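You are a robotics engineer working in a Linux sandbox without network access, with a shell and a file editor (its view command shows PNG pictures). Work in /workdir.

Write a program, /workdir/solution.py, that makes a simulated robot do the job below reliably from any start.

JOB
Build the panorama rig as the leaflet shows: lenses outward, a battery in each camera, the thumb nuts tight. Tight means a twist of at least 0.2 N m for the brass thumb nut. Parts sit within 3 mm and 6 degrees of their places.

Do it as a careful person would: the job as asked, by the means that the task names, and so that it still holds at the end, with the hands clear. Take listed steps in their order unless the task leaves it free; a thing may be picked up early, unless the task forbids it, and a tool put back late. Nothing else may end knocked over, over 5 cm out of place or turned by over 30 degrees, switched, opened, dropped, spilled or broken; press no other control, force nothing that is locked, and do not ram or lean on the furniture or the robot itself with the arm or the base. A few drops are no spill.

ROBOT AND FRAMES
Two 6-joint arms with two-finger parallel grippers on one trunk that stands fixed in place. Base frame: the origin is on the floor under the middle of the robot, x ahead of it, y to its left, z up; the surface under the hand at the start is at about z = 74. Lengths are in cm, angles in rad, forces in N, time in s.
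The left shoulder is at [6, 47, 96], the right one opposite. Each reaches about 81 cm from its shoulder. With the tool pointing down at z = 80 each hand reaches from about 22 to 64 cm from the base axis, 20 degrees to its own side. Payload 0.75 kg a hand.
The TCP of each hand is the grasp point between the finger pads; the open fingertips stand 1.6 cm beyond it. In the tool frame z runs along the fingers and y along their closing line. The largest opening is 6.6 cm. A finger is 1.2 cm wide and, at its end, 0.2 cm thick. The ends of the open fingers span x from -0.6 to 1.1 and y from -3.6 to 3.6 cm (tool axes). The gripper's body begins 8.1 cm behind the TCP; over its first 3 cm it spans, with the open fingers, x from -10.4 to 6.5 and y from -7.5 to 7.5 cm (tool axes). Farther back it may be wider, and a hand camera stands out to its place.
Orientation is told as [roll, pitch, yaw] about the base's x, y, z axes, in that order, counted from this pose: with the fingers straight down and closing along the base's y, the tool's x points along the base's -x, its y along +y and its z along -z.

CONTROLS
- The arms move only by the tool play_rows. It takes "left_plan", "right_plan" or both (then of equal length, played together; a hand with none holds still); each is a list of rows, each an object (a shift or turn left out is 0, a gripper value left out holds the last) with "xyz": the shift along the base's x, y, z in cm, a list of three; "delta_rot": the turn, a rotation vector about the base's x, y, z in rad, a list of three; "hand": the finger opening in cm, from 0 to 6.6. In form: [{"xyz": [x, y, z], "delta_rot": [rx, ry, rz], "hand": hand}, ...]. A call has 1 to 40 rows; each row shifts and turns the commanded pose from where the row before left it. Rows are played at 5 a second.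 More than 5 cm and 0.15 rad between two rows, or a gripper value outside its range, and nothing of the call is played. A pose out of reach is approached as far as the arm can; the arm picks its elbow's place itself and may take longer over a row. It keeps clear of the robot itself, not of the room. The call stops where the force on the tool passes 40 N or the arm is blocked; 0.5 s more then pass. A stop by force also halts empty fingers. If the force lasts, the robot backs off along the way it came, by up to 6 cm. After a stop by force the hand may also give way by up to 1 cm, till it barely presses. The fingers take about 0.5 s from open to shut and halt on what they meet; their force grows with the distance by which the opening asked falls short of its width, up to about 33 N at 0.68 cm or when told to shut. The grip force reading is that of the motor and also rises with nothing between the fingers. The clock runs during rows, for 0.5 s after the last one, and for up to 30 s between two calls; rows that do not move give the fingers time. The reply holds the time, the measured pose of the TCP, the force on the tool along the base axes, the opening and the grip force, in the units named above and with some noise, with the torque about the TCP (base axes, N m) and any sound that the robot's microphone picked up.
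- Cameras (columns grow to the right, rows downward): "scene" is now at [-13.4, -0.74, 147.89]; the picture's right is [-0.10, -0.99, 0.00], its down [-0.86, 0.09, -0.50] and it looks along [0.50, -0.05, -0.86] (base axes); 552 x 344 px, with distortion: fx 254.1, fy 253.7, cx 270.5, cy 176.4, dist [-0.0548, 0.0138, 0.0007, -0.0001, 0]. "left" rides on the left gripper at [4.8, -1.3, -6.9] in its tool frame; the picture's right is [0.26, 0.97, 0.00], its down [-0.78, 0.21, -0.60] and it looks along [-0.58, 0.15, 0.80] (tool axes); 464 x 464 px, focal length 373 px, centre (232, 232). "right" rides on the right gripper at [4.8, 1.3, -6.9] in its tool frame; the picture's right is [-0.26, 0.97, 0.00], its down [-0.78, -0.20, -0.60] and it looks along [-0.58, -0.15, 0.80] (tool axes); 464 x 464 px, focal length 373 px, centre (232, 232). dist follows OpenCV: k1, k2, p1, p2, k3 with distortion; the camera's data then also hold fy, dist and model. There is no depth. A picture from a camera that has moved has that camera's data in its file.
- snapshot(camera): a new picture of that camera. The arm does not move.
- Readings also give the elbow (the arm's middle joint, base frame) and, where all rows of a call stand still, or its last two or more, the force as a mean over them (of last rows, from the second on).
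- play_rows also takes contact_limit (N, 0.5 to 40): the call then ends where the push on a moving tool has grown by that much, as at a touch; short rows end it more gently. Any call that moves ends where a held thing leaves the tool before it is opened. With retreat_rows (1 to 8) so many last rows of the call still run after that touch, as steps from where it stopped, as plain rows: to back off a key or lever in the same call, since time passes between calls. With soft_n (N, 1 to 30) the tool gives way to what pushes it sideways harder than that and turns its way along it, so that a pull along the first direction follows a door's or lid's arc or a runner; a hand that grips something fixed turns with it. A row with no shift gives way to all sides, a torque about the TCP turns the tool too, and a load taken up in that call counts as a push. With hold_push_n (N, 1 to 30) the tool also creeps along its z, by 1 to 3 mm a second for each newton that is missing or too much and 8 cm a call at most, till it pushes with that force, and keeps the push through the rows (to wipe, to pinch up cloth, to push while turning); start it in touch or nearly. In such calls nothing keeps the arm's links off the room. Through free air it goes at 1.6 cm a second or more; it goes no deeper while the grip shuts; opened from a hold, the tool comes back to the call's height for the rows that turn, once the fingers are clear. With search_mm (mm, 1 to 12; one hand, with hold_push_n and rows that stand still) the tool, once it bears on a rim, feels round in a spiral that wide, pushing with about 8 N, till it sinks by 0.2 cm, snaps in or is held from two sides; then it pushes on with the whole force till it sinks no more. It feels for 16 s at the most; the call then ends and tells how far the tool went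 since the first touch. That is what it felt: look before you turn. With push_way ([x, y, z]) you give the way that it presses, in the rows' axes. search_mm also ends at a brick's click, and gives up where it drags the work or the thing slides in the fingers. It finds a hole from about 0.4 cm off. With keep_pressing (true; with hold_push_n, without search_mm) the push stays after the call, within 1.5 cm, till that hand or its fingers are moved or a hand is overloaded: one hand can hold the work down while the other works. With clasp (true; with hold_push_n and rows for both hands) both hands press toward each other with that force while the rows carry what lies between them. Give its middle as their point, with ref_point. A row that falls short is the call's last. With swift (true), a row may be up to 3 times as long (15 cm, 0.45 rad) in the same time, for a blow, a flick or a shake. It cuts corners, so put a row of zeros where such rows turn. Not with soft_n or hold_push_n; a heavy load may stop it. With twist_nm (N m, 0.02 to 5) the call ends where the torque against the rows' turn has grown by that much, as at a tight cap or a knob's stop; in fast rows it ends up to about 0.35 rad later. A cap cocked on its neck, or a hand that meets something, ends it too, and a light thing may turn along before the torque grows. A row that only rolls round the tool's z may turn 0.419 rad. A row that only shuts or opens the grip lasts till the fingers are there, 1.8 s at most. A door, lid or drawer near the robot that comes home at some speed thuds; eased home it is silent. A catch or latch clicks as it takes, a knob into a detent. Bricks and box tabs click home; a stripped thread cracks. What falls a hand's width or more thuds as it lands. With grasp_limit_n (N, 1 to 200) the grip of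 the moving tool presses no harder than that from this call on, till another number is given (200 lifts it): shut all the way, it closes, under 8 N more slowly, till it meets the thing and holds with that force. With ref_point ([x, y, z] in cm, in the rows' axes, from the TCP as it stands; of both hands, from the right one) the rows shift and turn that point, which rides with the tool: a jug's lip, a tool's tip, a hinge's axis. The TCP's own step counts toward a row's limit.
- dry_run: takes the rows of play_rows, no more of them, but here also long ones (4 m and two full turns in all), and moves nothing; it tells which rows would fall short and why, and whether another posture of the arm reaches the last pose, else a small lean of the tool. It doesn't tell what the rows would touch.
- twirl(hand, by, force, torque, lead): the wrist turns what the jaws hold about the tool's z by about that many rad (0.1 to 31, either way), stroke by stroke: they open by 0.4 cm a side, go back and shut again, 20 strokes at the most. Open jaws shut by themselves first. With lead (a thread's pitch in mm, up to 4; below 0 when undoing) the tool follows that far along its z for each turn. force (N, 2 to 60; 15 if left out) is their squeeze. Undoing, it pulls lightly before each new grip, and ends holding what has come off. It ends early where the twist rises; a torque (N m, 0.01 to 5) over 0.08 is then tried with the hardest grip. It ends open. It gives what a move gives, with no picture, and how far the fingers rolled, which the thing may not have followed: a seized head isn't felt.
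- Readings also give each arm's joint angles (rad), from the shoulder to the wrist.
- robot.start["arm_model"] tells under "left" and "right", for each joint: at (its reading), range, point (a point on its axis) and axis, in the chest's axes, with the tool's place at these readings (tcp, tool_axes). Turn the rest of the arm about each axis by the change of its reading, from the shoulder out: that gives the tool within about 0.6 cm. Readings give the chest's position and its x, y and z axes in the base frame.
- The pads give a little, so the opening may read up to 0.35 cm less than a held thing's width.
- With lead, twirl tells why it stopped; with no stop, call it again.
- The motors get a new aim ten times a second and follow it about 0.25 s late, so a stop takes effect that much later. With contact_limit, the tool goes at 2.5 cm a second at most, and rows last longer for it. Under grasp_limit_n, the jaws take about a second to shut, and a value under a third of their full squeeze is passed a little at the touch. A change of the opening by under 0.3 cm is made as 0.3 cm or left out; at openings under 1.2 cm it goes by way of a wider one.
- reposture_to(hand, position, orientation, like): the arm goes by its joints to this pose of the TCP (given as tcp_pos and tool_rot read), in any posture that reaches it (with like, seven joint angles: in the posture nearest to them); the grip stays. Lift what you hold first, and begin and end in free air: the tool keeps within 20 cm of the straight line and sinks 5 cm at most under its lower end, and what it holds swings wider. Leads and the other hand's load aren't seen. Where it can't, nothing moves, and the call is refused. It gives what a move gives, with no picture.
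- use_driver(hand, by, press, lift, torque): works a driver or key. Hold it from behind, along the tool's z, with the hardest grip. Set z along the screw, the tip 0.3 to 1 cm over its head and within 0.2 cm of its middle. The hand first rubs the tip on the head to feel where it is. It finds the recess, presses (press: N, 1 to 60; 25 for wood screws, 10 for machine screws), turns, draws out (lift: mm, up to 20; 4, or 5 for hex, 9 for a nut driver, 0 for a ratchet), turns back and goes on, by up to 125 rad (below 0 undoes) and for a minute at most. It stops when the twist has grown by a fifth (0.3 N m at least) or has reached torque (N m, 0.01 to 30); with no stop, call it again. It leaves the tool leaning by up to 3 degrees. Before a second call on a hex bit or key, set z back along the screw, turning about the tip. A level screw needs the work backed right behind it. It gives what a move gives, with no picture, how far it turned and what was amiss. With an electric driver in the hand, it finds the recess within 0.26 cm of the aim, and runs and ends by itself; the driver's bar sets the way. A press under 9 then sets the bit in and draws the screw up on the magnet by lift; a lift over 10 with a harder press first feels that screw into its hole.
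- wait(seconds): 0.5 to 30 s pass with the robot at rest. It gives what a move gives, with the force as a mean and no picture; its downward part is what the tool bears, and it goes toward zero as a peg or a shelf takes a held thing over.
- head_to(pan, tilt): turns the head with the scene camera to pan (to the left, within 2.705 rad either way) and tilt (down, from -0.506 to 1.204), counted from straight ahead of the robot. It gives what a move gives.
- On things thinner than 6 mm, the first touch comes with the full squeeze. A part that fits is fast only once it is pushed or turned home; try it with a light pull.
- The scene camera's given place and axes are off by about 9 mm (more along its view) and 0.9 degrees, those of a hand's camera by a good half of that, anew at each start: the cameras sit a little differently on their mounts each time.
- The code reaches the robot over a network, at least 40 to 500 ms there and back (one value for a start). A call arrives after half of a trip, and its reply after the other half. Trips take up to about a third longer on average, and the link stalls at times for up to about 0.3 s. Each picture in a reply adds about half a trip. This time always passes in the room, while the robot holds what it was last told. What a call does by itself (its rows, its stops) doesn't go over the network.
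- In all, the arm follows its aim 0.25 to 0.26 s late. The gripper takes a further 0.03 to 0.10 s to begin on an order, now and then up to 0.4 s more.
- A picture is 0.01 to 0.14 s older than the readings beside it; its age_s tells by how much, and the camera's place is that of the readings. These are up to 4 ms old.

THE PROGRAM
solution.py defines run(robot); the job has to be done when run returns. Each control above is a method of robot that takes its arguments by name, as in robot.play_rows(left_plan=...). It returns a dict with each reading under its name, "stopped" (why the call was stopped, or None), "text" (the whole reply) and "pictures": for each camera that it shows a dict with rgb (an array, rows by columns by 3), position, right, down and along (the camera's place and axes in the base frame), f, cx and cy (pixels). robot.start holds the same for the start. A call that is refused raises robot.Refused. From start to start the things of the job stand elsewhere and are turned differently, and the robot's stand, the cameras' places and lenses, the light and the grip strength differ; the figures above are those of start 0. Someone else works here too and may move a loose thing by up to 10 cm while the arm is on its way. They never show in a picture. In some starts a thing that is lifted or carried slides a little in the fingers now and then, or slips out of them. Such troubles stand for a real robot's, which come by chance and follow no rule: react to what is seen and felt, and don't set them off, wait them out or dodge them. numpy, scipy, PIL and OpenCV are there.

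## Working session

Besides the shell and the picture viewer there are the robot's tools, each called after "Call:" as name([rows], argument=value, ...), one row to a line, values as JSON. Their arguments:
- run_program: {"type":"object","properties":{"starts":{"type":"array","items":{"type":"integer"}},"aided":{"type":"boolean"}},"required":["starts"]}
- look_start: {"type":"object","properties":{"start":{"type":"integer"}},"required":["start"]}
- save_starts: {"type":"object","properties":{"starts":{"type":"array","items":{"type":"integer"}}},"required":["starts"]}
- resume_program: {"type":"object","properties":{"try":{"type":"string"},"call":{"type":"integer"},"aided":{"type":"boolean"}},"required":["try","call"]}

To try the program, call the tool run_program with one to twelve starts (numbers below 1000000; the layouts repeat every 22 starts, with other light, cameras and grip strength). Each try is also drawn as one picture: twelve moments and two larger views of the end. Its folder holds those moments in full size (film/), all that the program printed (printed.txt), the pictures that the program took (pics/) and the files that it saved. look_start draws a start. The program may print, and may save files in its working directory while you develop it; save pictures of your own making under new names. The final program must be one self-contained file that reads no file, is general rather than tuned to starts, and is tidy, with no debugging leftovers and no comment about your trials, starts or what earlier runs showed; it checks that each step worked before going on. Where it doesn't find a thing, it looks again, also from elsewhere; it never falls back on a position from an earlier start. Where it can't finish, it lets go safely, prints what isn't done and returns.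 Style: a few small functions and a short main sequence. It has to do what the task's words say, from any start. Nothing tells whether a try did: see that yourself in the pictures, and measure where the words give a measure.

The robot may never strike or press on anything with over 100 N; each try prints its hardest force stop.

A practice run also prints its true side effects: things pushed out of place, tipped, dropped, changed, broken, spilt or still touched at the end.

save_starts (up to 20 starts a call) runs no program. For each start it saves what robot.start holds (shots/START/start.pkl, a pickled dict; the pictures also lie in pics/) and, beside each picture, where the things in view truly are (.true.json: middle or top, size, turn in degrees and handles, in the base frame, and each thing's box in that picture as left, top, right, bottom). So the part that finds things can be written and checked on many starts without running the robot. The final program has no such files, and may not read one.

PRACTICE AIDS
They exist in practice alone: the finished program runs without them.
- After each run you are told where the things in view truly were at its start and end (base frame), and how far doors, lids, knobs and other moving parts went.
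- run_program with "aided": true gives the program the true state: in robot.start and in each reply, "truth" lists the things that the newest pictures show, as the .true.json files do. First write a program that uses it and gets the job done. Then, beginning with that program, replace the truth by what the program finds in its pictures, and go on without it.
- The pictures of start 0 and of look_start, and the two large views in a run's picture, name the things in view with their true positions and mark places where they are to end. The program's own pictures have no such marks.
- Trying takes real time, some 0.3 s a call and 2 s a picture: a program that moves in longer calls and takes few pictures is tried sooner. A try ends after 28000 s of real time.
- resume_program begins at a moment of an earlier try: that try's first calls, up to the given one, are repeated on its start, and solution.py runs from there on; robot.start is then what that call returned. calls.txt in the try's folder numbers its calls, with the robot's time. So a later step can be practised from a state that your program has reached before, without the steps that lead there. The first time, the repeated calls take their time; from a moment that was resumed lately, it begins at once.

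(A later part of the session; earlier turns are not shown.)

```bash
cd /workdir; cat src/f_world.py src/e_vision.py
```

```text
# ---------------------------------------------------------------- what stands where

HALF_CIRCLE, THIRD_CIRCLE = np.arange(0, PI, PI / 15), np.arange(0, 2 * PI / 3, 0.06)
RESTING = (0.6, 0.6, 0.12, 0.03, 0.03, 0.2)
# For each kind: how many there are, the support from which a find is sure, its least brightness in its own colour mix,
# the turns that look alike from above, the yaws that look different, and the ways it may rest (attitude, height of
# its origin, height of its telling edges above that).
Kind = namedtuple('Kind', 'count sure brightness twins yaws rests')
KINDS = {
    BASE: Kind(1, 0.6, 0, spins(2), THIRD_CIRCLE, [(UPRIGHT, 0.4, FLOOR_OF_BASE)]),
    PLATE: Kind(1, 0.65, 0.25, [UPRIGHT], THIRD_CIRCLE, [(UPRIGHT, 0.3, 0.48)]),
    CAMERA: Kind(6, 0.68, -0.5, HALF_TURNS, HALF_CIRCLE, [(UPRIGHT, 3.5, 3.1), (FLAT, 1.3, 0.9), (SIDEWAYS, 2.3, 1.9)]),
    BATTERY: Kind(6, 0.55, 0.17, [turn(X * k * PI / 2) for k in range(4)], HALF_CIRCLE,
                  [(UPRIGHT, 1.9, 1.55), (FLAT, 0.5, 0.45)]),
    NUT: Kind(3, 0.6, 0.22, [UPRIGHT, INVERTED], [0], [(UPRIGHT, 1.0, 0.45)]),
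    TUBE: Kind(3, 0.6, 0, [UPRIGHT], HALF_CIRCLE, [(FLAT, 0.7, 0), (UPRIGHT, 4.2, 3.72)]),
}


def sight_base(view, guess, others=(), reach=0, yaws=(0,)):
    """The base as this view alone shows it: its pose in the camera, and the weights of that pose's errors."""
    if not view.holds(view.project(guess[:3, 3])[0], 20):
        return None
    fit = Fit(BASE, nudge([view], BASE, guess, others, reach, yaws) if reach else guess, [view], others, (6, 4, 3, 2, 2))
    if fit.support < 0.55 or fit.hits < 90:
        return None
    tool = inv(fit.pose) @ view.tool
    lever = np.block([[tool[:3, :3], cross(tool[:3, 3], tool[:3, :3].T).T], [np.zeros((3, 3)), tool[:3, :3]]])
    spread = lever @ np.diag(np.repeat([0.012, 0.0008], 3) ** 2) @ lever.T + 0.5 * np.linalg.inv(fit.information)
    return view, inv(view.pose) @ fit.pose, np.linalg.cholesky(np.linalg.inv(spread)).T


def calibrate(arms, sightings):
    """Finds both arms' errors from sightings of the base, which stands level on the mat. Returns its pose."""
    def misses(x):
        for arm, errors in zip(arms, x[3:].reshape(2, 18)):
            arm.correct(errors * ERROR_SPREAD)
        base = level(*x[:2], MAT_TOP, x[2])
        return np.array([weights @ pose_step(inv(view.arm.tool_at(view.q) @ view.arm.mount @ seen) @ base)
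                         for view, seen, weights in sightings])

    first = sightings[0][0].pose @ sightings[0][1]
    x = np.r_[first[:2, 3], yaw_of(first), np.concatenate([arm.errors / ERROR_SPREAD for arm in arms])]
    trust = np.ones((len(sightings), 1))
    for _ in range(4):
        x = least_squares(lambda x: np.r_[x[3:], (trust * misses(x)).ravel()], x, max_nfev=3).x
        sizes = np.linalg.norm(misses(x), axis=1, keepdims=True)
        trust = 1 / np.sqrt(1 + (sizes / max(4, 1.5 * np.median(sizes))) ** 4)
    return level(*x[:2], MAT_TOP, x[2])


def spot_base(views):
    """A first pose of the base, from the single view that shows it best."""
    finds = [(*hunt([view], BASE, UPRIGHT, MAT_TOP, FLOOR_OF_BASE, [0], 1)[0], view) for view in views]
    for _, guess, view in sorted(finds, key=lambda find: -find[0])[:5]:
        sighting = sight_base(view, guess, (), 8, THIRD_CIRCLE)
        if sighting:
            pose = view.pose @ sighting[1]
            return level(*pose[:2, 3], MAT_TOP, yaw_of(pose))
    return None


def find_fixtures(views, base):
    """The mat, the leaflet behind it, and the tray and the stand on it."""
    def best(shape, z, top, yaws, where):
        fits = [Fit(shape, guess, views, [base], spread=(1, 1, 0.05, 0.01, 0.01, 0.1))
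                for _, guess in hunt(views, shape, UPRIGHT, z, top, yaws, 3, where)]
        return Thing(shape, max(fits, key=lambda fit: fit.merit).pose)

    yaws = np.linspace(-0.14, 0.14, 15)
    mat = best(MAT, MAT_TOP, 0, yaws, 1.0)
    return [mat, best(LEAFLET, TABLE + 0.3, 0, np.arange(-0.6, 0.6, 0.02), inside(mat.pose, (18, -25), (45, 25))),
            best(TRAY, MAT_TOP, 1.6, yaws, inside(mat.pose, -MAT_HALF, MAT_HALF)),
            best(STAND, MAT_TOP, 1.0, yaws, inside(mat.pose, -MAT_HALF, MAT_HALF))]


def nearest_views(views, at, count=7):
    seeing = [v for v in views if v.holds(v.project(at)[0], 15) and v.project(at)[1] > 3
              and not hidden(v.eye, at[None], v.fingers)[0]]
    return sorted(seeing, key=lambda v: norm(v.eye - at))[:count]


def levelled(shape, pose):
    """The nearest pose that rests flat on the mat or the table."""
    k = np.abs(pose[2, :3]).argmax()
    flat = shift(pose[:3, 3]) @ turn(cross(pose[:3, k] * np.sign(pose[2, k]), Z)) @ rot_only(pose)
    lowest = apply(flat, shape.points)[:, 2].min()
    return shift(Z * (min(TABLE, MAT_TOP, key=lambda z: abs(z - lowest)) - lowest)) @ flat


def best_fit(shape, guesses, *args, favour=0.0):
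    """The best of the fits from some guesses; the first has a head start of `favour` in support."""
    fits = [Fit(shape, guess, *args) for guess in guesses]
    return max(fits, key=lambda fit: fit.merit + favour * fit.count * (fit is fits[0]))


def identify(shape, guess, views, others):
    """The best fit near a guess, among all turns that look alike."""
    views, kind = nearest_views(views, guess[:3, 3]), KINDS[shape]
    if not views:
        return Fit(shape, guess, views)
    best = None
    for reach in (24, 60):
        fit = best_fit(shape, [guess, nudge(views[:5], shape, guess, others, reach, kind.yaws)], views, others, (12, 8, 5))
        for _ in range(2 * (fit.support > 0.3)):
            fit = best_fit(shape, [fit.pose @ twin for twin in kind.twins], views, others, (8, 5, 3, 2))
        flat = Fit(shape, levelled(shape, fit.pose), views, others, (4, 3, 2), RESTING)
        fit = flat if flat.support > 0.9 * fit.support else fit
        best = fit if best is None or fit.support > best.support else best
        if not 0.3 < best.support < kind.sure:
            break
    return best


def find_loose(shape, views, others, wanted, where, hints=()):
    """Fits of things of a kind that are not among the others, the best first."""
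    kind, guesses, fits = KINDS[shape], [(9, hint) for hint in hints], []
    for rest, z, top in kind.rests:
        z += TABLE + 0.4
        likeness = mosaic(views, z, lambda view, flat: flat(np.float32(view.channel(shape.colour) > kind.brightness)))
        likeness = cv2.GaussianBlur(likeness, (0, 0), 0.3 * min(shape.size, 3) / CELL)
        guesses += hunt(views, shape, rest, z, top, kind.yaws, wanted + 6, where * likeness)
    for _, guess in sorted(guesses, key=lambda find: -find[0]):
        sure = [Thing(shape, fit.pose) for fit in fits if fit.support > kind.sure]
        known = [thing for thing in others + sure if thing.shape is shape]
        if len(sure) < wanted and all(norm((thing.at - guess[:3, 3])[:2]) > shape.size * 0.7 for thing in known):
            fit = identify(shape, guess, views, others + sure)
            thing = Thing(shape, fit.pose)
            if (fit.support > 0.3 and where[cell_of(thing.at)] and thing.points()[:, 2].min() > TABLE - 1
                    and thing.has_room(others + sure)):
                fits.append(fit)
                log('   ',shape.name,fit.pose[:3,3],round(fit.support,2),fit.count,round(np.degrees(np.arccos(fit.pose[2,2])))) #DEV
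    return sorted(fits, key=lambda fit: -fit.support)


# ---------------------------------------------------------------- seeing

class View:
    """A picture of a hand camera, with the arm's readings."""

    def __init__(self, arm, picture):
        self.arm, self.q, self.opening = arm, arm.q, arm.opening
        self.rgb, self.f = picture['rgb'], picture['f']
        self.centre = np.array([picture['cx'], picture['cy']]) - 0.5
        self.light = np.percentile(self.rgb[:300:4, ::4].reshape(-1, 3).mean(1), 70)
        self.colour, self.mixed = None, None
        self.locate()

    def locate(self):
        self.tool = self.arm.tool_at(self.q)
        self.pose = self.tool @ self.arm.mount
        self.eye, self.fingers = self.pose[:3, 3], moved(self.tool, fingers(self.opening))

    def channel(self, colour):
        if colour != self.colour:
            self.colour = colour
            self.mixed = cv2.GaussianBlur(self.rgb @ np.float32(np.divide(colour, self.light)), (0, 0), 0.7)
        return self.mixed

    def project(self, points):
        local = apply(inv(self.pose), points)
        return local[..., :2] / np.maximum(local[..., 2:], 0.1) * self.f + self.centre, local[..., 2]

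    def holds(self, pixels, border=4):
        return ((pixels > border) & (pixels < np.array(self.rgb.shape[1::-1]) - 1 - border)).all(-1)


def sample(image, pixels):
    flat = pixels.reshape(-1, pixels.shape[-2], 2).astype(np.float32)
    return cv2.remap(image, flat, None, cv2.INTER_LINEAR, borderMode=cv2.BORDER_REPLICATE).reshape(pixels.shape[:-1])


def screens(view, at, size, others):
    """The solids that may stand between the camera and a thing."""
    solids, way = [view.fingers - [0, 0, 0, 0.08]], at - view.eye
    for other in others:
        part = np.clip((other.at - view.eye) @ way / (way @ way), 0, 1)
        if norm(view.eye + part * way - other.at) < other.shape.size + size:
            solids.append(moved(other.pose, other.shape.solids))
    return np.vstack(solids)


def showing(view, shape, pose, solids):
    """The edge samples that should show: places, dark sides, pixels, depths and whether their sign is known."""
    eye, edges = apply(inv(pose), view.eye), shape.edges
    side = cross(edges[:, 3:6], unit(edges[:, :3] - eye))
    keep = ((side * edges[:, 6:9]).sum(1) >= 0) & ((side * edges[:, 9:12]).sum(1) >= 0)
    keep &= np.linalg.norm(side, axis=1) > 0.05 + np.arange(len(edges)) * 0.309 % 0.5  # foreshortened edges get fewer
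    edges, side = edges[keep], unit(side[keep])
    points = edges[:, :3] + side * edges[:, 12:13]
    pixels, depth = view.project(apply(pose, points))
    keep = view.holds(pixels) & (depth > 1)
    keep[keep] = ~hidden(eye, points[keep], np.vstack([shape.cores, solids @ pose]))
    return points[keep], side[keep], pixels[keep], depth[keep], edges[keep, 13] > 0


def nearest_step(image, pixels, normals, signed, reach):
    """How far along each normal the picture turns dark, and by how much."""
    steps = np.arange(-reach - 1, reach + 1.01, 0.5)
    line = pixels[:, None] + steps[:, None] * normals[:, None]
    beside = (normals[:, ::-1] * [1, -1])[:, None]
    profile = sample(image, np.array([line - beside, line, line + beside])).mean(0)
    slope = profile[:, :-2] - profile[:, 2:]
    slope = np.where(signed[:, None], slope, np.abs(slope))
    before, here, after = slope[:, :-2], slope[:, 1:-1], slope[:, 2:]
    merit = np.sqrt(np.maximum(here, 0)) * ((here >= before) & (here > after)) * np.exp(-(steps[2:-2] / reach) ** 2)
    best = np.arange(len(pixels)), merit.argmax(1)
    fine = 0.25 * (before - after)[best] / np.minimum((before - 2 * here + after)[best], -1e-6)
    return steps[2:-2][best[1]] + np.clip(fine, -0.25, 0.25), here[best] * (merit[best] > 0)


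def measure(view, shape, pose, solids, reach):
    """For each edge sample: how its pixel moves with the pose, how far off it is, and how clear."""
    points, side, pixels, depth, signed = showing(view, shape, pose, solids)
    if len(points) == 0:
        return np.zeros((0, 8))
    normals = (side @ (inv(view.pose) @ pose)[:3, :3].T)[:, :2]
    image = view.channel(shape.colour)
    offset, contrast = nearest_step(image, pixels, unit(normals), signed, reach)
    contrast *= sample(image, pixels + (offset[:, None] + 2) * unit(normals)) < shape.ground
    gain = side * (view.f / depth / np.linalg.norm(normals, axis=1))[:, None]
    return np.c_[gain, cross(points, gain), offset, np.clip((contrast - 0.008) / 0.03, 0, 1)]


class Fit:
    """A shape's pose fitted to the edges in some views.

    `spread` says how far the guess may be off along and about the `axes` (cm, rad); `support` is the share of the
    edges that were found.
    """

    def __init__(self, shape, guess, views, others=(), reaches=(8, 5, 3, 2), spread=(1.0, 0.3), axes=UPRIGHT):
        self.shape, self.pose = shape, guess
        views = [v for v in views if v.holds(v.project(guess[:3, 3])[0], -shape.size * 15)]
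        solids = [screens(v, guess[:3, 3], shape.size, others) for v in views]
        prior = np.kron(np.eye(2), (inv(axes) @ guess)[:3, :3]) / np.repeat(spread, 6 // len(spread))[:, None]
        prior = 2 * prior.T @ prior
        for reach in reaches:
            rows = np.vstack([np.zeros((0, 8))] + [measure(v, shape, self.pose, s, reach) for v, s in zip(views, solids)])
            J, offset, clear = rows[:, :6], rows[:, 6], rows[:, 7]
            drift, x = pose_step(inv(guess) @ self.pose), np.zeros(6)
            for _ in range(4):
                weighted = J.T * (clear / (1 + ((offset - J @ x) / (0.3 * reach)) ** 2))
                x = np.linalg.solve(weighted @ J + prior, weighted @ offset - prior @ drift)
            self.pose = self.pose @ step_pose(x)
        self.information, self.count = weighted @ J, len(rows)
        self.hits = (clear * np.exp(-0.5 * ((offset - J @ x) / 1.2) ** 2)).sum()
        self.support = self.hits / (self.count + 5)
        self.merit = self.hits - 0.45 * self.count


def nudge(views, shape, guess, others=(), reach=24, yaws=(0,)):
    """The guess, turned and slid at its height to where its edges meet the most contrast."""
    at = guess[:3, 3]
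    steps = slice(-reach, reach + 1, 2 + reach // 50)
    moves = np.mgrid[steps, steps, :1].reshape(3, -1).T * norm(views[0].eye - at) / views[0].f
    poses, scores = [spun(guess, yaw) for yaw in yaws], np.zeros((len(yaws), len(moves)))
    for view in views:
        image = cv2.GaussianBlur(view.channel(shape.colour), (0, 0), 1.2)
        solids, slides = screens(view, at, shape.size, others), view.project(at + moves)[0] - view.project(at)[0]
        for pose, score in zip(poses, scores):
            _, side, pixels, _, signed = showing(view, shape, pose, solids)
            if len(pixels):
                few = slice(None, None, 1 + len(pixels) // 200)
                normals, spots = unit((side[few] @ (inv(view.pose) @ pose)[:3, :3].T)[:, :2]), pixels[few] + slides[:, None]
                fall = sample(image, spots - normals) - sample(image, spots + normals)
                score += np.tanh(np.where(signed[few], fall, np.abs(fall) / 2) / 0.04).sum(1) / (len(normals) + 10)
    yaw, move = cheapest(-scores)
    return shift(moves[move]) @ poses[yaw] if scores.max() > 0 else guess


def open_part(view):
    """1 where the fingers leave the picture free."""
    free = np.ones(view.rgb.shape[:2], np.float32)
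    corners = np.array([*itertools.product((-0.5, 1.3), (-0.3, 0.6), [1.9]), *itertools.product((-2, 2.5), (-0.3, 2.8), [-3])])
    for s in (1, -1):
        finger = apply(view.tool, (corners + Y * view.opening / 2) * [1, s, 1])
        cv2.fillConvexPoly(free, cv2.convexHull(np.int32(view.project(finger)[0])), 0)
    return free


def mosaic(views, z, layers):
    """The mean over the views of layers(the picture as seen from above at height z)."""
    total, count = 0, 0.3
    cells = np.array([[0, CELL, CORNER[0]], [CELL, 0, CORNER[1]], [0, 0, z], [0, 0, 1]])
    for view in views:
        lens = np.array([[view.f, 0, view.centre[0]], [0, view.f, view.centre[1]], [0, 0, 1]])
        warp = np.float32(lens @ (inv(view.pose) @ cells)[:3])

        def flat(image):
            return cv2.warpPerspective(image, warp, CELLS[::-1], flags=cv2.INTER_LINEAR | cv2.WARP_INVERSE_MAP)

        depth = warp[2, 0] * GRID[1] + (warp[2, 1] * GRID[0] + warp[2, 2])
        weight = cv2.erode(flat(open_part(view)), np.ones((3, 3))) * np.clip((60 - depth) / 25, 0, 1) * (depth > 5)
        total, count = total + layers(view, flat) * weight, count + weight
    return total / count


def hunt(views, shape, rest, z, top, yaws, count, where=1.0):
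    """The likeliest poses of a shape that rests with its origin at height z, from its edges `top` above that."""
    def slopes(view, flat):
        image = flat(cv2.blur(view.channel(shape.colour), (3, 3)))
        both = np.array([cv2.Sobel(image, cv2.CV_32F, *d) for d in ((0, 1), (1, 0))]) / 8
        return both / (np.hypot(*both) + 0.04)

    edges = placed(rest, shape.edges)
    side = cross(edges[:, 3:6], -Z)
    keep = (((side * edges[:, 6:9]).sum(1) >= -1e-6) & ((side * edges[:, 9:12]).sum(1) >= -1e-6)
            & (np.abs(edges[:, 5]) < 0.1) & (np.abs(edges[:, 2] - top) < 0.45))
    points, side = (edges[:, :3] + side * edges[:, 12:13])[keep], side[keep]
    maps = [cv2.GaussianBlur(s, (0, 0), 0.8) for s in mosaic(views, z + top, slopes)]
    radius, scores = int(np.linalg.norm(points[:, :2], axis=1).max() / CELL) + 2, []
    for yaw in yaws:
        R, kernels = turn(Z * yaw), np.zeros((2, 2 * radius + 1, 2 * radius + 1), np.float32)
        cells = tuple((apply(R, points)[:, :2] / CELL).round().astype(int).T + radius)
        for axis in range(2):
            np.add.at(kernels[axis], cells, -apply(R, side)[:, axis] / len(points))
        scores.append(sum(cv2.filter2D(m, -1, k, borderType=cv2.BORDER_CONSTANT) for m, k in zip(maps, kernels)))
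    best, which = np.max(scores, 0) * where, np.argmax(scores, 0)
    peaks = np.argwhere(best == cv2.dilate(best, np.ones((9, 9))))
    peaks = peaks[np.argsort(-best[tuple(peaks.T)])[:count]]
    return [(best[i, j], level(*PLACES[i, j], z, yaws[which[i, j]]) @ rest) for i, j in peaks if best[i, j] > 0.01]
```

```bash
cd /workdir; cat src/a_geom.py src/c_shapes.py src/d_arm.py
```

```text
import itertools
from collections import namedtuple

import cv2
import numpy as np
from scipy.optimize import least_squares

X, Y, Z = np.eye(3)
PI = np.pi
TABLE, MAT_TOP, WALL_Y = 74.0, 74.8, -61.0
PLATFORM_X, PLATFORM_TOP = 19.0, 84.4  # the robot's own platform, with the clearance that the arms keep
CELL, CORNER, CELLS = 0.25, np.array([17.0, -74.0]), (280, 520)  # the grid of all maps of the table
GRID = np.indices(CELLS, np.float32)
PLACES = CORNER + CELL * np.moveaxis(GRID, 0, -1)


# ---------------------------------------------------------------- geometry (cm, rad; poses are 4 x 4)

def unit(v):
    return v / np.maximum(np.linalg.norm(v, axis=-1, keepdims=True), 1e-9)


def norm(v):
    return float(np.linalg.norm(v))


def cross(a, b):
    return a[..., [1, 2, 0]] * b[..., [2, 0, 1]] - a[..., [2, 0, 1]] * b[..., [1, 2, 0]]


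def shift(p):
    T = np.eye(4)
    T[:3, 3] = p
    return T


def turn(w):
    T = np.eye(4)
    T[:3, :3] = cv2.Rodrigues(np.array(w, float))[0]
    return T


def step_pose(x):
    """The pose for a shift x[:3] and a rotation vector x[3:]."""
    T = turn(x[3:6])
    T[:3, 3] = x[:3]
    return T


def rotvec(T):
    w = np.array([T[2, 1] - T[1, 2], T[0, 2] - T[2, 0], T[1, 0] - T[0, 1]]) / 2
    sine, cosine = norm(w), (np.trace(T[:3, :3]) - 1) / 2
    if sine < 1e-6 and cosine < 0:
        return cv2.Rodrigues(T[:3, :3].copy())[0].ravel()
    return unit(w) * np.arctan2(sine, cosine) if sine > 1e-6 else w


def pose_step(T):
    return np.r_[T[:3, 3], rotvec(T)]


def inv(T):
    U = np.eye(4)
    U[:3, :3] = T[:3, :3].T
    U[:3, 3] = -T[:3, 3] @ T[:3, :3]
    return U


def apply(T, points):
    return np.asarray(points, float) @ T[:3, :3].T + T[:3, 3]


def alike(A, B, cm, rad):
    return norm((A - B)[:3, 3]) < cm and norm(rotvec(inv(A) @ B)) < rad


def level(x, y, z, yaw=0.0):
    return step_pose([x, y, z, 0, 0, yaw])


def yaw_of(T):
    return np.arctan2(T[1, 0], T[0, 0])


def rot_only(T):
    return shift(-T[:3, 3]) @ T


def spun(T, yaw):
    return shift(T[:3, 3]) @ turn(Z * yaw) @ rot_only(T)


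def spins(count, whole=2 * PI):
    return [turn(Z * whole * k / count) for k in range(count)]


def slab(centre, half, yaw=0.0):
    """A box as a solid: six planes (n, d), with n.p + d < 0 inside."""
    normals = np.r_[np.eye(3), -np.eye(3)]
    return moved(level(*centre, yaw), np.c_[normals, -np.tile(half, 2)])


def moved(T, solids):
    return solids @ inv(T)


def hidden(eye, points, solids):
    """Which points have one of the solids between them and the eye."""
    if len(solids) == 0 or len(points) == 0:
        return np.zeros(len(points), bool)
    planes = solids.transpose(1, 0, 2)
    a = (planes[..., :3] @ eye + planes[..., 3])[..., None]
    b = planes[..., :3] @ points.T + planes[..., 3:]
    t = a / np.where(np.abs(a - b) < 1e-9, 1e-9, a - b)
    enter = np.where(a > 0, np.where(b > 0, 2, t), 0).max(0)
    leave = np.where(b > 0, np.where(a > 0, -1, t), 1).min(0)
    return (enter < leave).any(0)


def distance(points, solids):
    """How far the nearest of the points is outside the solids (below 0: inside)."""
    if len(solids) == 0 or len(points) == 0:
        return 99.0
    return float((solids[..., :3] @ points.T + solids[..., 3:]).max(1).min())


def inside(pose, low, high):
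    """The map of the cells that lie in a rectangle of the pose's frame."""
    local = (PLACES - pose[:2, 3]) @ pose[:2, :2]
    return ((local > low) & (local < high)).all(-1)


def away(point):
    """The map of the distances from a point."""
    return np.linalg.norm(PLACES - point[:2], axis=-1)


def cell_of(point):
    return tuple(np.clip((point[:2] - CORNER) / CELL + 0.5, 0, np.subtract(CELLS, 1)).astype(int))


def cheapest(costs):
    return np.unravel_index(costs.argmin(), costs.shape)


# ---------------------------------------------------------------- the things of the job

POCKET_RADIUS, POST_RADIUS = 5.955, 7.8
FLOOR_OF_BASE, WALL_TOP, POST_TOP = 0.875, 2.05, 10.3
POCKETS = [turn(Z * k * PI / 3) @ shift(X * POCKET_RADIUS) for k in range(6)]
POSTS = [turn(Z * (1 + 4 * k) * PI / 6) @ shift(X * POST_RADIUS) for k in range(3)]
UPRIGHT, FLAT, SIDEWAYS, INVERTED = np.eye(4), turn(Y * PI / 2), turn(X * PI / 2), turn(X * PI)
HALF_TURNS = [np.eye(4)] + [turn(axis * PI) for axis in (X, Y, Z)]


def skin(boxes, gap):
    """Points all over the faces of boxes, each given as centre, half sizes and perhaps a yaw."""
    parts = []
    for centre, half, *yaw in boxes:
        grid = np.array([*itertools.product(*(np.linspace(-h, h, int(np.ceil(2 * h / gap)) + 1) for h in half))])
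        parts.append(apply(level(*centre, *yaw), grid[(np.abs(grid) > np.array(half) - 1e-6).any(1)]))
    return np.vstack(parts)


class Shape:
    """A kind of thing: the colour mix in which it is bright, its edges, and the boxes that it fills.

    The `cores` hide its own edges; what lies beyond an edge is no brighter than `ground`.
    """

    def __init__(self, name, colour, edges, boxes, cores=(), gap=0.7, ground=np.inf):
        self.name, self.colour, self.edges, self.ground = name, colour, np.vstack(edges), ground
        self.solids = np.array([slab(*box) for box in boxes])
        self.cores = np.array([slab(*box) for box in cores]).reshape(-1, 6, 4)
        self.corners, points = np.array([skin([box], 99) for box in boxes]), skin(boxes, gap)
        self.points = points[np.unique((points * 2 / gap).round(), axis=0, return_index=True)[1]]
        self.size = np.linalg.norm(points, axis=1).max()


def round_boxes(z, radius, half, count=4):
    a = PI / count / 2
    return [((0, 0, z), (radius * np.cos(a), radius * np.sin(a), half), 2 * a * k) for k in range(count)]


def ring_boxes(count, centre, half, start=0.0):
    yaws = start + np.arange(count) * 2 * PI / count
    return [(apply(turn(Z * yaw), centre), half, yaw) for yaw in yaws]


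def base_shape():
    walls = [((4.495, 0), (0.128, 1.872)), ((7.417, 0), (0.13, 1.872)),
             ((6.205, 2.512), (1.025, 0.13)), ((6.205, -2.512), (1.025, 0.13))]
    tops = np.vstack([patch(np.r_[c, WALL_TOP], Z, np.r_[h, 0], gap=0.6) for c, h in walls])
    edges = [around(6, tops), disc(Z * FLOOR_OF_BASE, Z, 9.1, 90)]
    edges += [placed(post, rod(Z * 1.2, Z * 9.8, 0.28, 0.8, signed=0)) for post in POSTS]
    posts = ring_boxes(3, (POST_RADIUS, 0, POST_TOP / 2), (0.27, 0.27, POST_TOP / 2), PI / 6)
    boxes = round_boxes(FLOOR_OF_BASE / 2, 9.1, FLOOR_OF_BASE / 2, 6) + posts
    for c, h in walls:
        boxes += ring_boxes(6, (*c, 1.45), (*h, WALL_TOP - 1.45))
    return Shape('base', GREY, edges, boxes)


def camera_shape():
    """x is the way the lens looks, z the way the slot opens."""
    body, block, lens = (1.25, 2.3, 3.3), (0.3, 1.32, 1.32), np.array([1.545, 0.4, 1.55])
    edges = [box_edges(0 * Z, body, 0.38), box_edges(lens, block, 0.235, 0.4),
             patch(Z * 3.3, Z, np.array([0.607, 1.66, 0]), gap=0.3),
             disc(lens + X * 0.355, X, 1.16, 14, -1), disc(lens + X * 0.355, X, 0.93, 14)]
    return Shape('camera', (0, -0.5, -0.5), edges, [(0 * Z, body), (lens, block)],
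                 [(0 * Z, (1.12, 2.17, 3.17)), (lens - X * 0.15, (0.35, 1.22, 1.22))])


def battery_shape():
    body = (0.55, 1.6, 1.7)
    labels = [patch(face * 0.55 - Z * 0.44, face, np.array([0, 1.35, 1.0]), -1, 0.4) for face in (X, -X)]
    edges = [box_edges(0 * Z, body, 0.14, 0.25), *labels]
    return Shape('battery', (-1, 1.5, -0.5), edges, [(0 * Z, body)], gap=0.6, ground=0.2)


def tube_shape():
    edges = [rod(Z * -3.6, Z * 3.6, 0.7, 0.3, signed=0), drum(0 * Z, 0.7, 3.75, 20, 0.05, signed=0)[40:],
             disc(Z * 3.75, Z, 0.68, 16), disc(Z * 3.63, Z, 0.355, 12, -1)]
    return Shape('tube', GREY, edges, round_boxes(0, 0.7, 3.75), gap=0.5)


def plate_shape():
    top = Z * 0.48
    ring = np.vstack([disc(top, Z, 6.67, 96), drum(top / 2, 6.67, 0.24, 96)[192:],
                      disc(top, Z, 5.4, 84, -1), drum(top / 2, 5.4, 0.24, 84, bore=True)[168:]])
    knob = [rod(Z * 0.6, Z * 2.5, 1.4, 0.3), drum(Z * 1.43, 1.4, 1.43, 36, 0.35)[:72]]
    ring = ring[np.cos(3 * np.arctan2(ring[:, 1], ring[:, 0])) < 0.87]
    eye = disc(top + X * POST_RADIUS, Z, 1.09, 24)
    arm = [eye[eye[:, 6] > -0.6], disc(top + X * POST_RADIUS, Z, 0.42, 12, -1)]
    for out in (Y, -Y):
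        side = along(X * 1.7 + 0.6 * out, X * 5.2 + 0.6 * out, 0.3)
        arm += [mark(side + top, Z, out), outline(side, X, out, -Z)]
    boxes = (ring_boxes(12, (6.0, 0, 0.24), (0.6, 1.7, 0.24)) + ring_boxes(3, (3.5, 0, 0.24), (3.5, 0.6, 0.24))
             + ring_boxes(3, (POST_RADIUS, 0, 0.24), (1, 1, 0.24)) + round_boxes(1.43, 1.4, 1.43))
    return Shape('plate', (0, -1, 1), [ring, *knob, around(3, np.vstack(arm))], boxes, round_boxes(1.7, 1.3, 1.2, 2))


def nut_shape():
    """The origin is the middle of the knurled head; the collar is below it."""
    edges = [drum(0 * Z, 1.3, 0.49, 28, 0.05), rod(Z * -0.4, Z * 0.4, 1.3, 0.2), drum(Z * -0.75, 0.93, 0.25, 20)[40:],
             disc(Z * 0.5, Z, 0.335, 14, -1), disc(-Z, -Z, 0.4, 14, -1)]
    return Shape('nut', (0, 1, -1), edges, round_boxes(0, 1.3, 0.5) + round_boxes(-0.75, 0.93, 0.25),
                 round_boxes(0, 1.24, 0.43), gap=0.5)


def holder_shape(name, half, height, slots=0, pegs=()):
    edges = [patch(Z * height, Z, np.r_[half, 0], gap=0.6)]
    edges += [patch(Z * height + Y * 3 * (k - (slots - 1) / 2), Z, np.array([1.74, 0.68, 0]), -1) for k in range(slots)]
    return Shape(name, GREY, edges, [(Z * height / 2, (*half, height / 2))] + [((0, y, 2), (0.2, 0.2, 2)) for y in pegs])


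GREY, MAT_HALF, PEGS = (1 / 3,) * 3, np.array([16.5, 40]), (-5, 0, 5)
BASE, CAMERA, BATTERY = base_shape(), camera_shape(), battery_shape()
TUBE, PLATE, NUT = tube_shape(), plate_shape(), nut_shape()
TRAY, STAND = holder_shape('tray', (2.5, 9.3), 1.6, 6), holder_shape('stand', (1.8, 7.5), 1.0, pegs=PEGS)
RIG = Shape('rig', GREY, [BASE.edges], round_boxes(5.5, 9.2, 5.5), gap=9)
MAT = Shape('mat', (1, 0, -1), [patch(0 * Z, Z, np.r_[MAT_HALF, 0], gap=1.5)], [(-Z * 0.4, (*MAT_HALF, 0.4))], gap=40)
LEAFLET = Shape('leaflet', (1, 0, -1), [mark(along(Y * -21, Y * 21, 0.5), Z, -X)],
                [((2 * k + 0.8, 0, 1.65 * (k + 1)), (1.1, 21.5, 1.65 * (k + 1))) for k in range(9)], gap=40)


class Thing:
    """Something on the table; once it is fitted, it has a host that it sits in."""

    def __init__(self, shape, pose, host=None):
        self.shape, self.pose, self.host = shape, pose, host
        self.failed_grips, self.times_parked, self.strokes, self.tight = [], 0, 0, False

    @property
    def at(self):
        return self.pose[:3, 3]

    def points(self):
        return apply(self.pose, self.shape.points)

    def gap_to(self, other):
        return distance(np.vstack([self.at, self.points()]), moved(other.pose, other.shape.solids))

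    def has_room(self, others):
        """Whether it lies in none of the others; a battery may stick in a fitted camera."""
        return all(self.gap_to(other) > -0.4 or (self.shape is BATTERY and other.shape is CAMERA and other.host)
                   for other in others)


# ---------------------------------------------------------------- the arms

UPPER_ARM, FOREARM, HAND, BEND = 30.594, 30.0, 19.98, 0.1974
DOWN = turn(Y * PI)
SHOULDERS = {'left': np.array([6, 47.0, 96]), 'right': np.array([6, -47.0, 96])}
MOUNTS = {'left': step_pose([4.78, -1.27, -6.95, -0.5443, -0.4183, 1.263]),
          'right': step_pose([4.78, 1.27, -6.95, -0.448, -0.583, 1.7595])}
ERROR_SPREAD = np.array([0.4] * 3 + [0.008] * 3 + [0.02, 0.015, 0.015, 0.04, 0.04, 0.04] + [0.3] * 3 + [0.006] * 3)
FRICTION = np.array([0.003, 0.012, 0.008, 0.0025, 0.003, 0.005])
LOWEST, HIGHEST = np.array([-1.9, -1.5, 0.55, -2.2, 0.22, -2.92]), np.array([1.9, 1.19, 2.6, 2.2, 2.08, 2.92])
WIDE = 6.6


def forward(q):
    """The tool's pose, from the shoulder, for waist, shoulder, elbow, forearm roll, wrist pitch and spin."""
    return (turn(Z * q[0]) @ turn(Y * (q[1] + BEND)) @ shift(Z * UPPER_ARM) @ turn(Y * (q[2] - BEND))
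            @ shift(Z * FOREARM) @ turn(Z * q[3]) @ turn(Y * q[4]) @ turn(Z * q[5]) @ shift(Z * HAND))


def backward(T):
    """The joints for tool poses (one or many) counted from the shoulder."""
    x, y, z = np.moveaxis(T[..., :3, 3] - HAND * T[..., :3, 2], -1, 0)
    waist = np.arctan2(y, x)
    elbow = np.arccos(np.clip((x * x + y * y + z * z - UPPER_ARM ** 2 - FOREARM ** 2) / (2 * UPPER_ARM * FOREARM), -1, 1))
    rise = np.arctan2(np.hypot(x, y), z) - np.arctan2(FOREARM * np.sin(elbow), UPPER_ARM + FOREARM * np.cos(elbow))
    c, s, cp, sp = np.cos(waist), np.sin(waist), np.cos(rise + elbow), np.sin(rise + elbow)
    forearm = np.stack([c * cp, s * cp, -sp, -s, c, 0 * c, c * sp, s * sp, cp], -1).reshape(*np.shape(c), 3, 3)
    M = forearm @ T[..., :3, :3]
    return np.stack([waist, rise - BEND, elbow + BEND, np.arctan2(M[..., 1, 2], M[..., 0, 2]),
                     np.arccos(np.clip(M[..., 2, 2], -1, 1)), np.arctan2(M[..., 2, 1], -M[..., 2, 0])], -1)


def sag(q):
    """How far the joints' aims must lie from their readings to bear the arm's weight."""
    return np.array([0, -0.0004 * norm(forward(q)[:2, 3]), -0.0105, 0, 0, 0])


def fingers(opening):
    """The two tapering fingers as solids in the tool's frame."""
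    one = np.array([[0, 0, 1, -1.6], [0, 0, -1, -7.3], [0, -1, -0.14, 0.224 + opening / 2],
                    [0, 1, 0.4, -0.8 - opening / 2], [-1, 0, 0.41, -0.826], [1, 0, 0.2, -1.17]])
    one /= np.linalg.norm(one[:, :3], axis=1, keepdims=True)
    return np.array([one, one * [1, -1, 1, 1]])


def hand_points(opening):
    """Points all over the hand, in the tool's frame."""
    return np.vstack([HAND_BODY, FINGER + Y * opening / 2, FINGER * [1, -1, 1] - Y * opening / 2])


HAND_BODY = np.vstack([skin([((0, 0, -9.15), (2.7, 7.9, 2.2)), ((-6.7, 0, -10.3), (4, 2.8, 2.5)),
                             ((5.1, 0, -8.5), (1.8, 2.3, 2))], 1.1), skin([((0, 0, -17), (3.5, 4, 6))], 2.5)])
FINGER = np.array([(x, y, 1.55 - back) for back in np.r_[0:3:0.4, 3:9:0.8]
                   for x in np.linspace(-0.15 - 0.41 * min(back, 6), 0.85 + 0.22 * min(back, 6), 3 + int(back > 1) * 2)
                   for y in np.linspace(0.1 * back, 0.2 + 0.42 * back, 2 + int(back > 2))])


class Arm:
    """One arm. Its true pose is the read one with 18 errors: of its foot, its joints and its camera's mount."""

    def __init__(self, robot, side):
        self.robot, self.side, self.shoulder = robot, side, SHOULDERS[side]
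        self.load, self.hold, self.width = None, None, 0.0
        self.correct(np.zeros(18))
        self.read(robot.start)
        self.lose_aim()

    def correct(self, errors):
        self.errors, self.root = errors, shift(self.shoulder) @ step_pose(errors[:6])
        self.mount = step_pose(errors[12:]) @ MOUNTS[self.side]

    def read(self, reply):
        roll, pitch, yaw = reply[self.side + '_tool_rot']
        place = np.array(reply[self.side + '_tcp_pos']) - self.shoulder
        self.q = backward(shift(place) @ turn(Z * yaw) @ turn(Y * pitch) @ turn(X * roll) @ DOWN)
        self.opening, self.reply = reply[self.side + '_opening'], reply
        if self.load:
            self.load.pose = self.tool @ self.hold

    def lose_aim(self):
        """After a call that moved the aim by itself, it is known only roughly."""
        self.aim, self.leads, self.adrift = self.q + sag(self.q), np.array([-FRICTION, FRICTION]), True

    def fix_aim(self):
        """Sets the aim outright, in free air."""
        self.lose_aim()
        T = shift(self.shoulder) @ forward(self.aim) @ DOWN
        angles = np.arctan2(T[2, 1], T[2, 2]), -np.arcsin(T[2, 0]), yaw_of(T)
        try:
            self.read(self.robot.reposture_to(hand=self.side, position=T[:3, 3].tolist(), orientation=list(angles),
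                                              like=list(self.reply[self.side + '_joint angles'])))
            self.adrift = False
        except self.robot.Refused:
            pass

    def tool_at(self, q):
        return self.root @ forward(q + self.errors[6:12])

    def joints_for(self, T):
        return backward(inv(self.root) @ T) - self.errors[6:12]

    def reaches(self, T, slack=0.0):
        q = self.joints_for(T)
        return ((q > LOWEST + slack) & (q < HIGHEST - slack)).all(-1)

    @property
    def tool(self):
        return self.tool_at(self.q)

    def play(self, aims, opening=None, rest=1, **options):
        """Takes the joints' aims through the given ones, one a row."""
        poses = [forward(q) for q in [self.aim, *aims]]
        rows = [{'xyz': (b - a)[:3, 3].tolist(), 'delta_rot': rotvec(b @ inv(a)).tolist()}
                for a, b in zip(poses, poses[1:])] + [{} for _ in range(rest)]
        if opening is not None:
            rows[0]['hand'] = float(np.clip(opening, 0, WIDE))
        for k in range(0, len(rows), 40):
            self.read(self.robot.play_rows(**{self.side + '_plan': rows[k:k + 40]}, **options))
            if self.reply['stopped'] or 'out of reach' in self.reply['text']:
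                log('STOP',self.side,self.reply['stopped'],[l for l in self.reply['text'].splitlines() if 'out of reach' in l],self.reply[self.side+'_ft_force'],self.tool[:3,3]) #DEV
                self.lose_aim()
                return False
        self.aim = np.array([self.aim, *aims][-1])
        return True

    def follow(self, path, pace=3.0, learn=True, **options):
        """Moves through joint readings. Each joint is aimed beyond its goal by what its friction and sag take."""
        q, lead, ways, aims = self.q, self.aim - self.q - sag(self.q), np.zeros(6), [self.aim]
        for goal in np.clip(path, LOWEST - 0.08, HIGHEST + 0.035):
            going = np.abs(goal - q) > 3e-4
            ways = np.where(going, np.sign(goal - q), ways)
            lead = np.where(going, self.leads[(ways > 0) * 1, range(6)], lead)
            q = np.where(going, goal, q)
            aim = q + lead + sag(q)
            gap = pose_step(inv(forward(aims[-1])) @ forward(aim))
            count = max(1, np.abs(aim - aims[-1])[1:].sum() / 0.4, norm(gap[:3]) / pace, norm(gap[3:]) / 0.11)
            aims += list(np.linspace(aims[-1], aim, int(np.ceil(count)) + 1)[1:])
        start, last = self.q, aims[-1] - aims[-2]
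        easing = [aims[-1] - part * last for part in (0.45, 0.15)] if np.abs(last).max() > 0.03 else []
        if not self.play(aims[1:-1] + easing + aims[-1:], **options):
            return False
        if learn:
            self.learn_leads(ways, self.q - start)
        return True

    def learn_leads(self, ways, travel):
        far, leads = np.abs(travel).max() > 0.06, self.aim - self.q - sag(self.q)
        if np.abs(leads).max() > 0.055:
            log('ADRIFT',self.side,leads*100) #DEV
            self.lose_aim()
            return
        for joint in np.flatnonzero(ways):
            way, k = ways[joint], int(ways[joint] > 0)
            surprise = leads[joint] - self.leads[k, joint]
            if not far and way * travel[joint] < 3e-4:
                surprise += way * 7e-4
            self.leads[k, joint] += surprise
            self.leads[1 - k, joint] += surprise * far

    def line(self, goal, pace=2.0, start=None, **options):
        start = self.tool if start is None else start
        gap = pose_step(inv(start) @ goal)
        count = int(np.ceil(max(norm(gap[:3]) / pace, norm(gap[3:]) / 0.09, 1)))
        path = [self.joints_for(start @ step_pose(gap * k / count)) for k in range(1, count + 1)]
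        if not self.reaches(goal, -0.08): log('UNREACHABLE',self.side,path[-1]) #DEV
        return self.reaches(goal, -0.08) and self.follow(path, **options)

    def sink(self, depth, spin=0.0, **options):
        """Shifts the aim straight down and spins the wrist, so that the joints keep their leads."""
        count = int(max(abs(depth) / 0.7, abs(spin) / 0.39)) + 1
        aims = [self.aim + self.joints_for(shift(-Z * depth * part) @ self.tool) - self.q + np.eye(6)[5] * spin * part
                for part in np.arange(1, count + 1) / count]
        return self.play(aims, **options)

    def relax(self, **options):
        """Takes the strain off the joints, so that none of them creeps on."""
        return self.play([self.q + sag(self.q) + self.leads.mean(0)], **options)

    def raised(self, T, height):
        """The joints for a pose straight above T, drawn in as far as the arm's length asks."""
        wrist = apply(T, -Z * HAND) + Z * height - self.root[:3, 3]
        return self.joints_for(shift(Z * height - unit(wrist) * max(norm(wrist) - 59.5, 0)) @ T)

    def rise(self, height):
        return self.follow([self.raised(self.tool, h) for h in np.arange(height, 0, -1.5)[::-1]], 1.5)

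    def settle(self, goal, point=0 * Z, within=0.1, tries=7):
        """Brings a point that rides on the tool to where it is with the tool at `goal`."""
        for attempt in range(tries + 1):
            error = apply(goal, point) - apply(self.tool, point)
            aligned = norm(rotvec(inv(self.tool) @ goal)) < 0.006 + 0.08 * within
            if (aligned and norm(error * [1, 1, 0.5]) < within) or attempt == tries:
                return norm(error * [1, 1, 0.5]) < 2 * within
            q = self.joints_for(goal)
            if aligned:
                effect = [apply(self.tool_at(self.q + 1e-4 * d), point) - apply(self.tool, point) for d in np.eye(6)[:3]]
                q = self.q + np.r_[np.linalg.solve(np.transpose(effect), error * 1e-4), 0, 0, 0]
            if not self.follow([q]):
                return False

    def twist(self):
        return self.reply[self.side + '_torque'][2]

    def jaws(self, opening, **options):
        return self.play([], opening, rest=2, **options)

    def snap(self):
        return View(self, self.robot.snapshot(camera=self.side)['pictures'][self.side])

    def viewpoint(self, target, span, spin, lean, sway, lowest):
        """A tool pose from which the camera sees `target` between the fingers; it leans out as far as it must."""
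        sight = unit(self.mount[:3, 2] - 0.14 * self.mount[:3, 1])
        heading = shift(target) @ turn(Z * np.arctan2(*(target - self.shoulder)[1::-1]))
        for more in np.arange(0, 1.0, 0.08):
            T = heading @ turn(-Y * (lean + more)) @ turn(X * sway) @ turn(Z * spin) @ DOWN @ shift(-self.mount[:3, 3])
            T = T @ shift(-sight * max(span, (T[2, 3] - lowest) / min(T[2, :3] @ sight, -0.01)))
            if self.reaches(T, 0.05):
                return T
        return None
```

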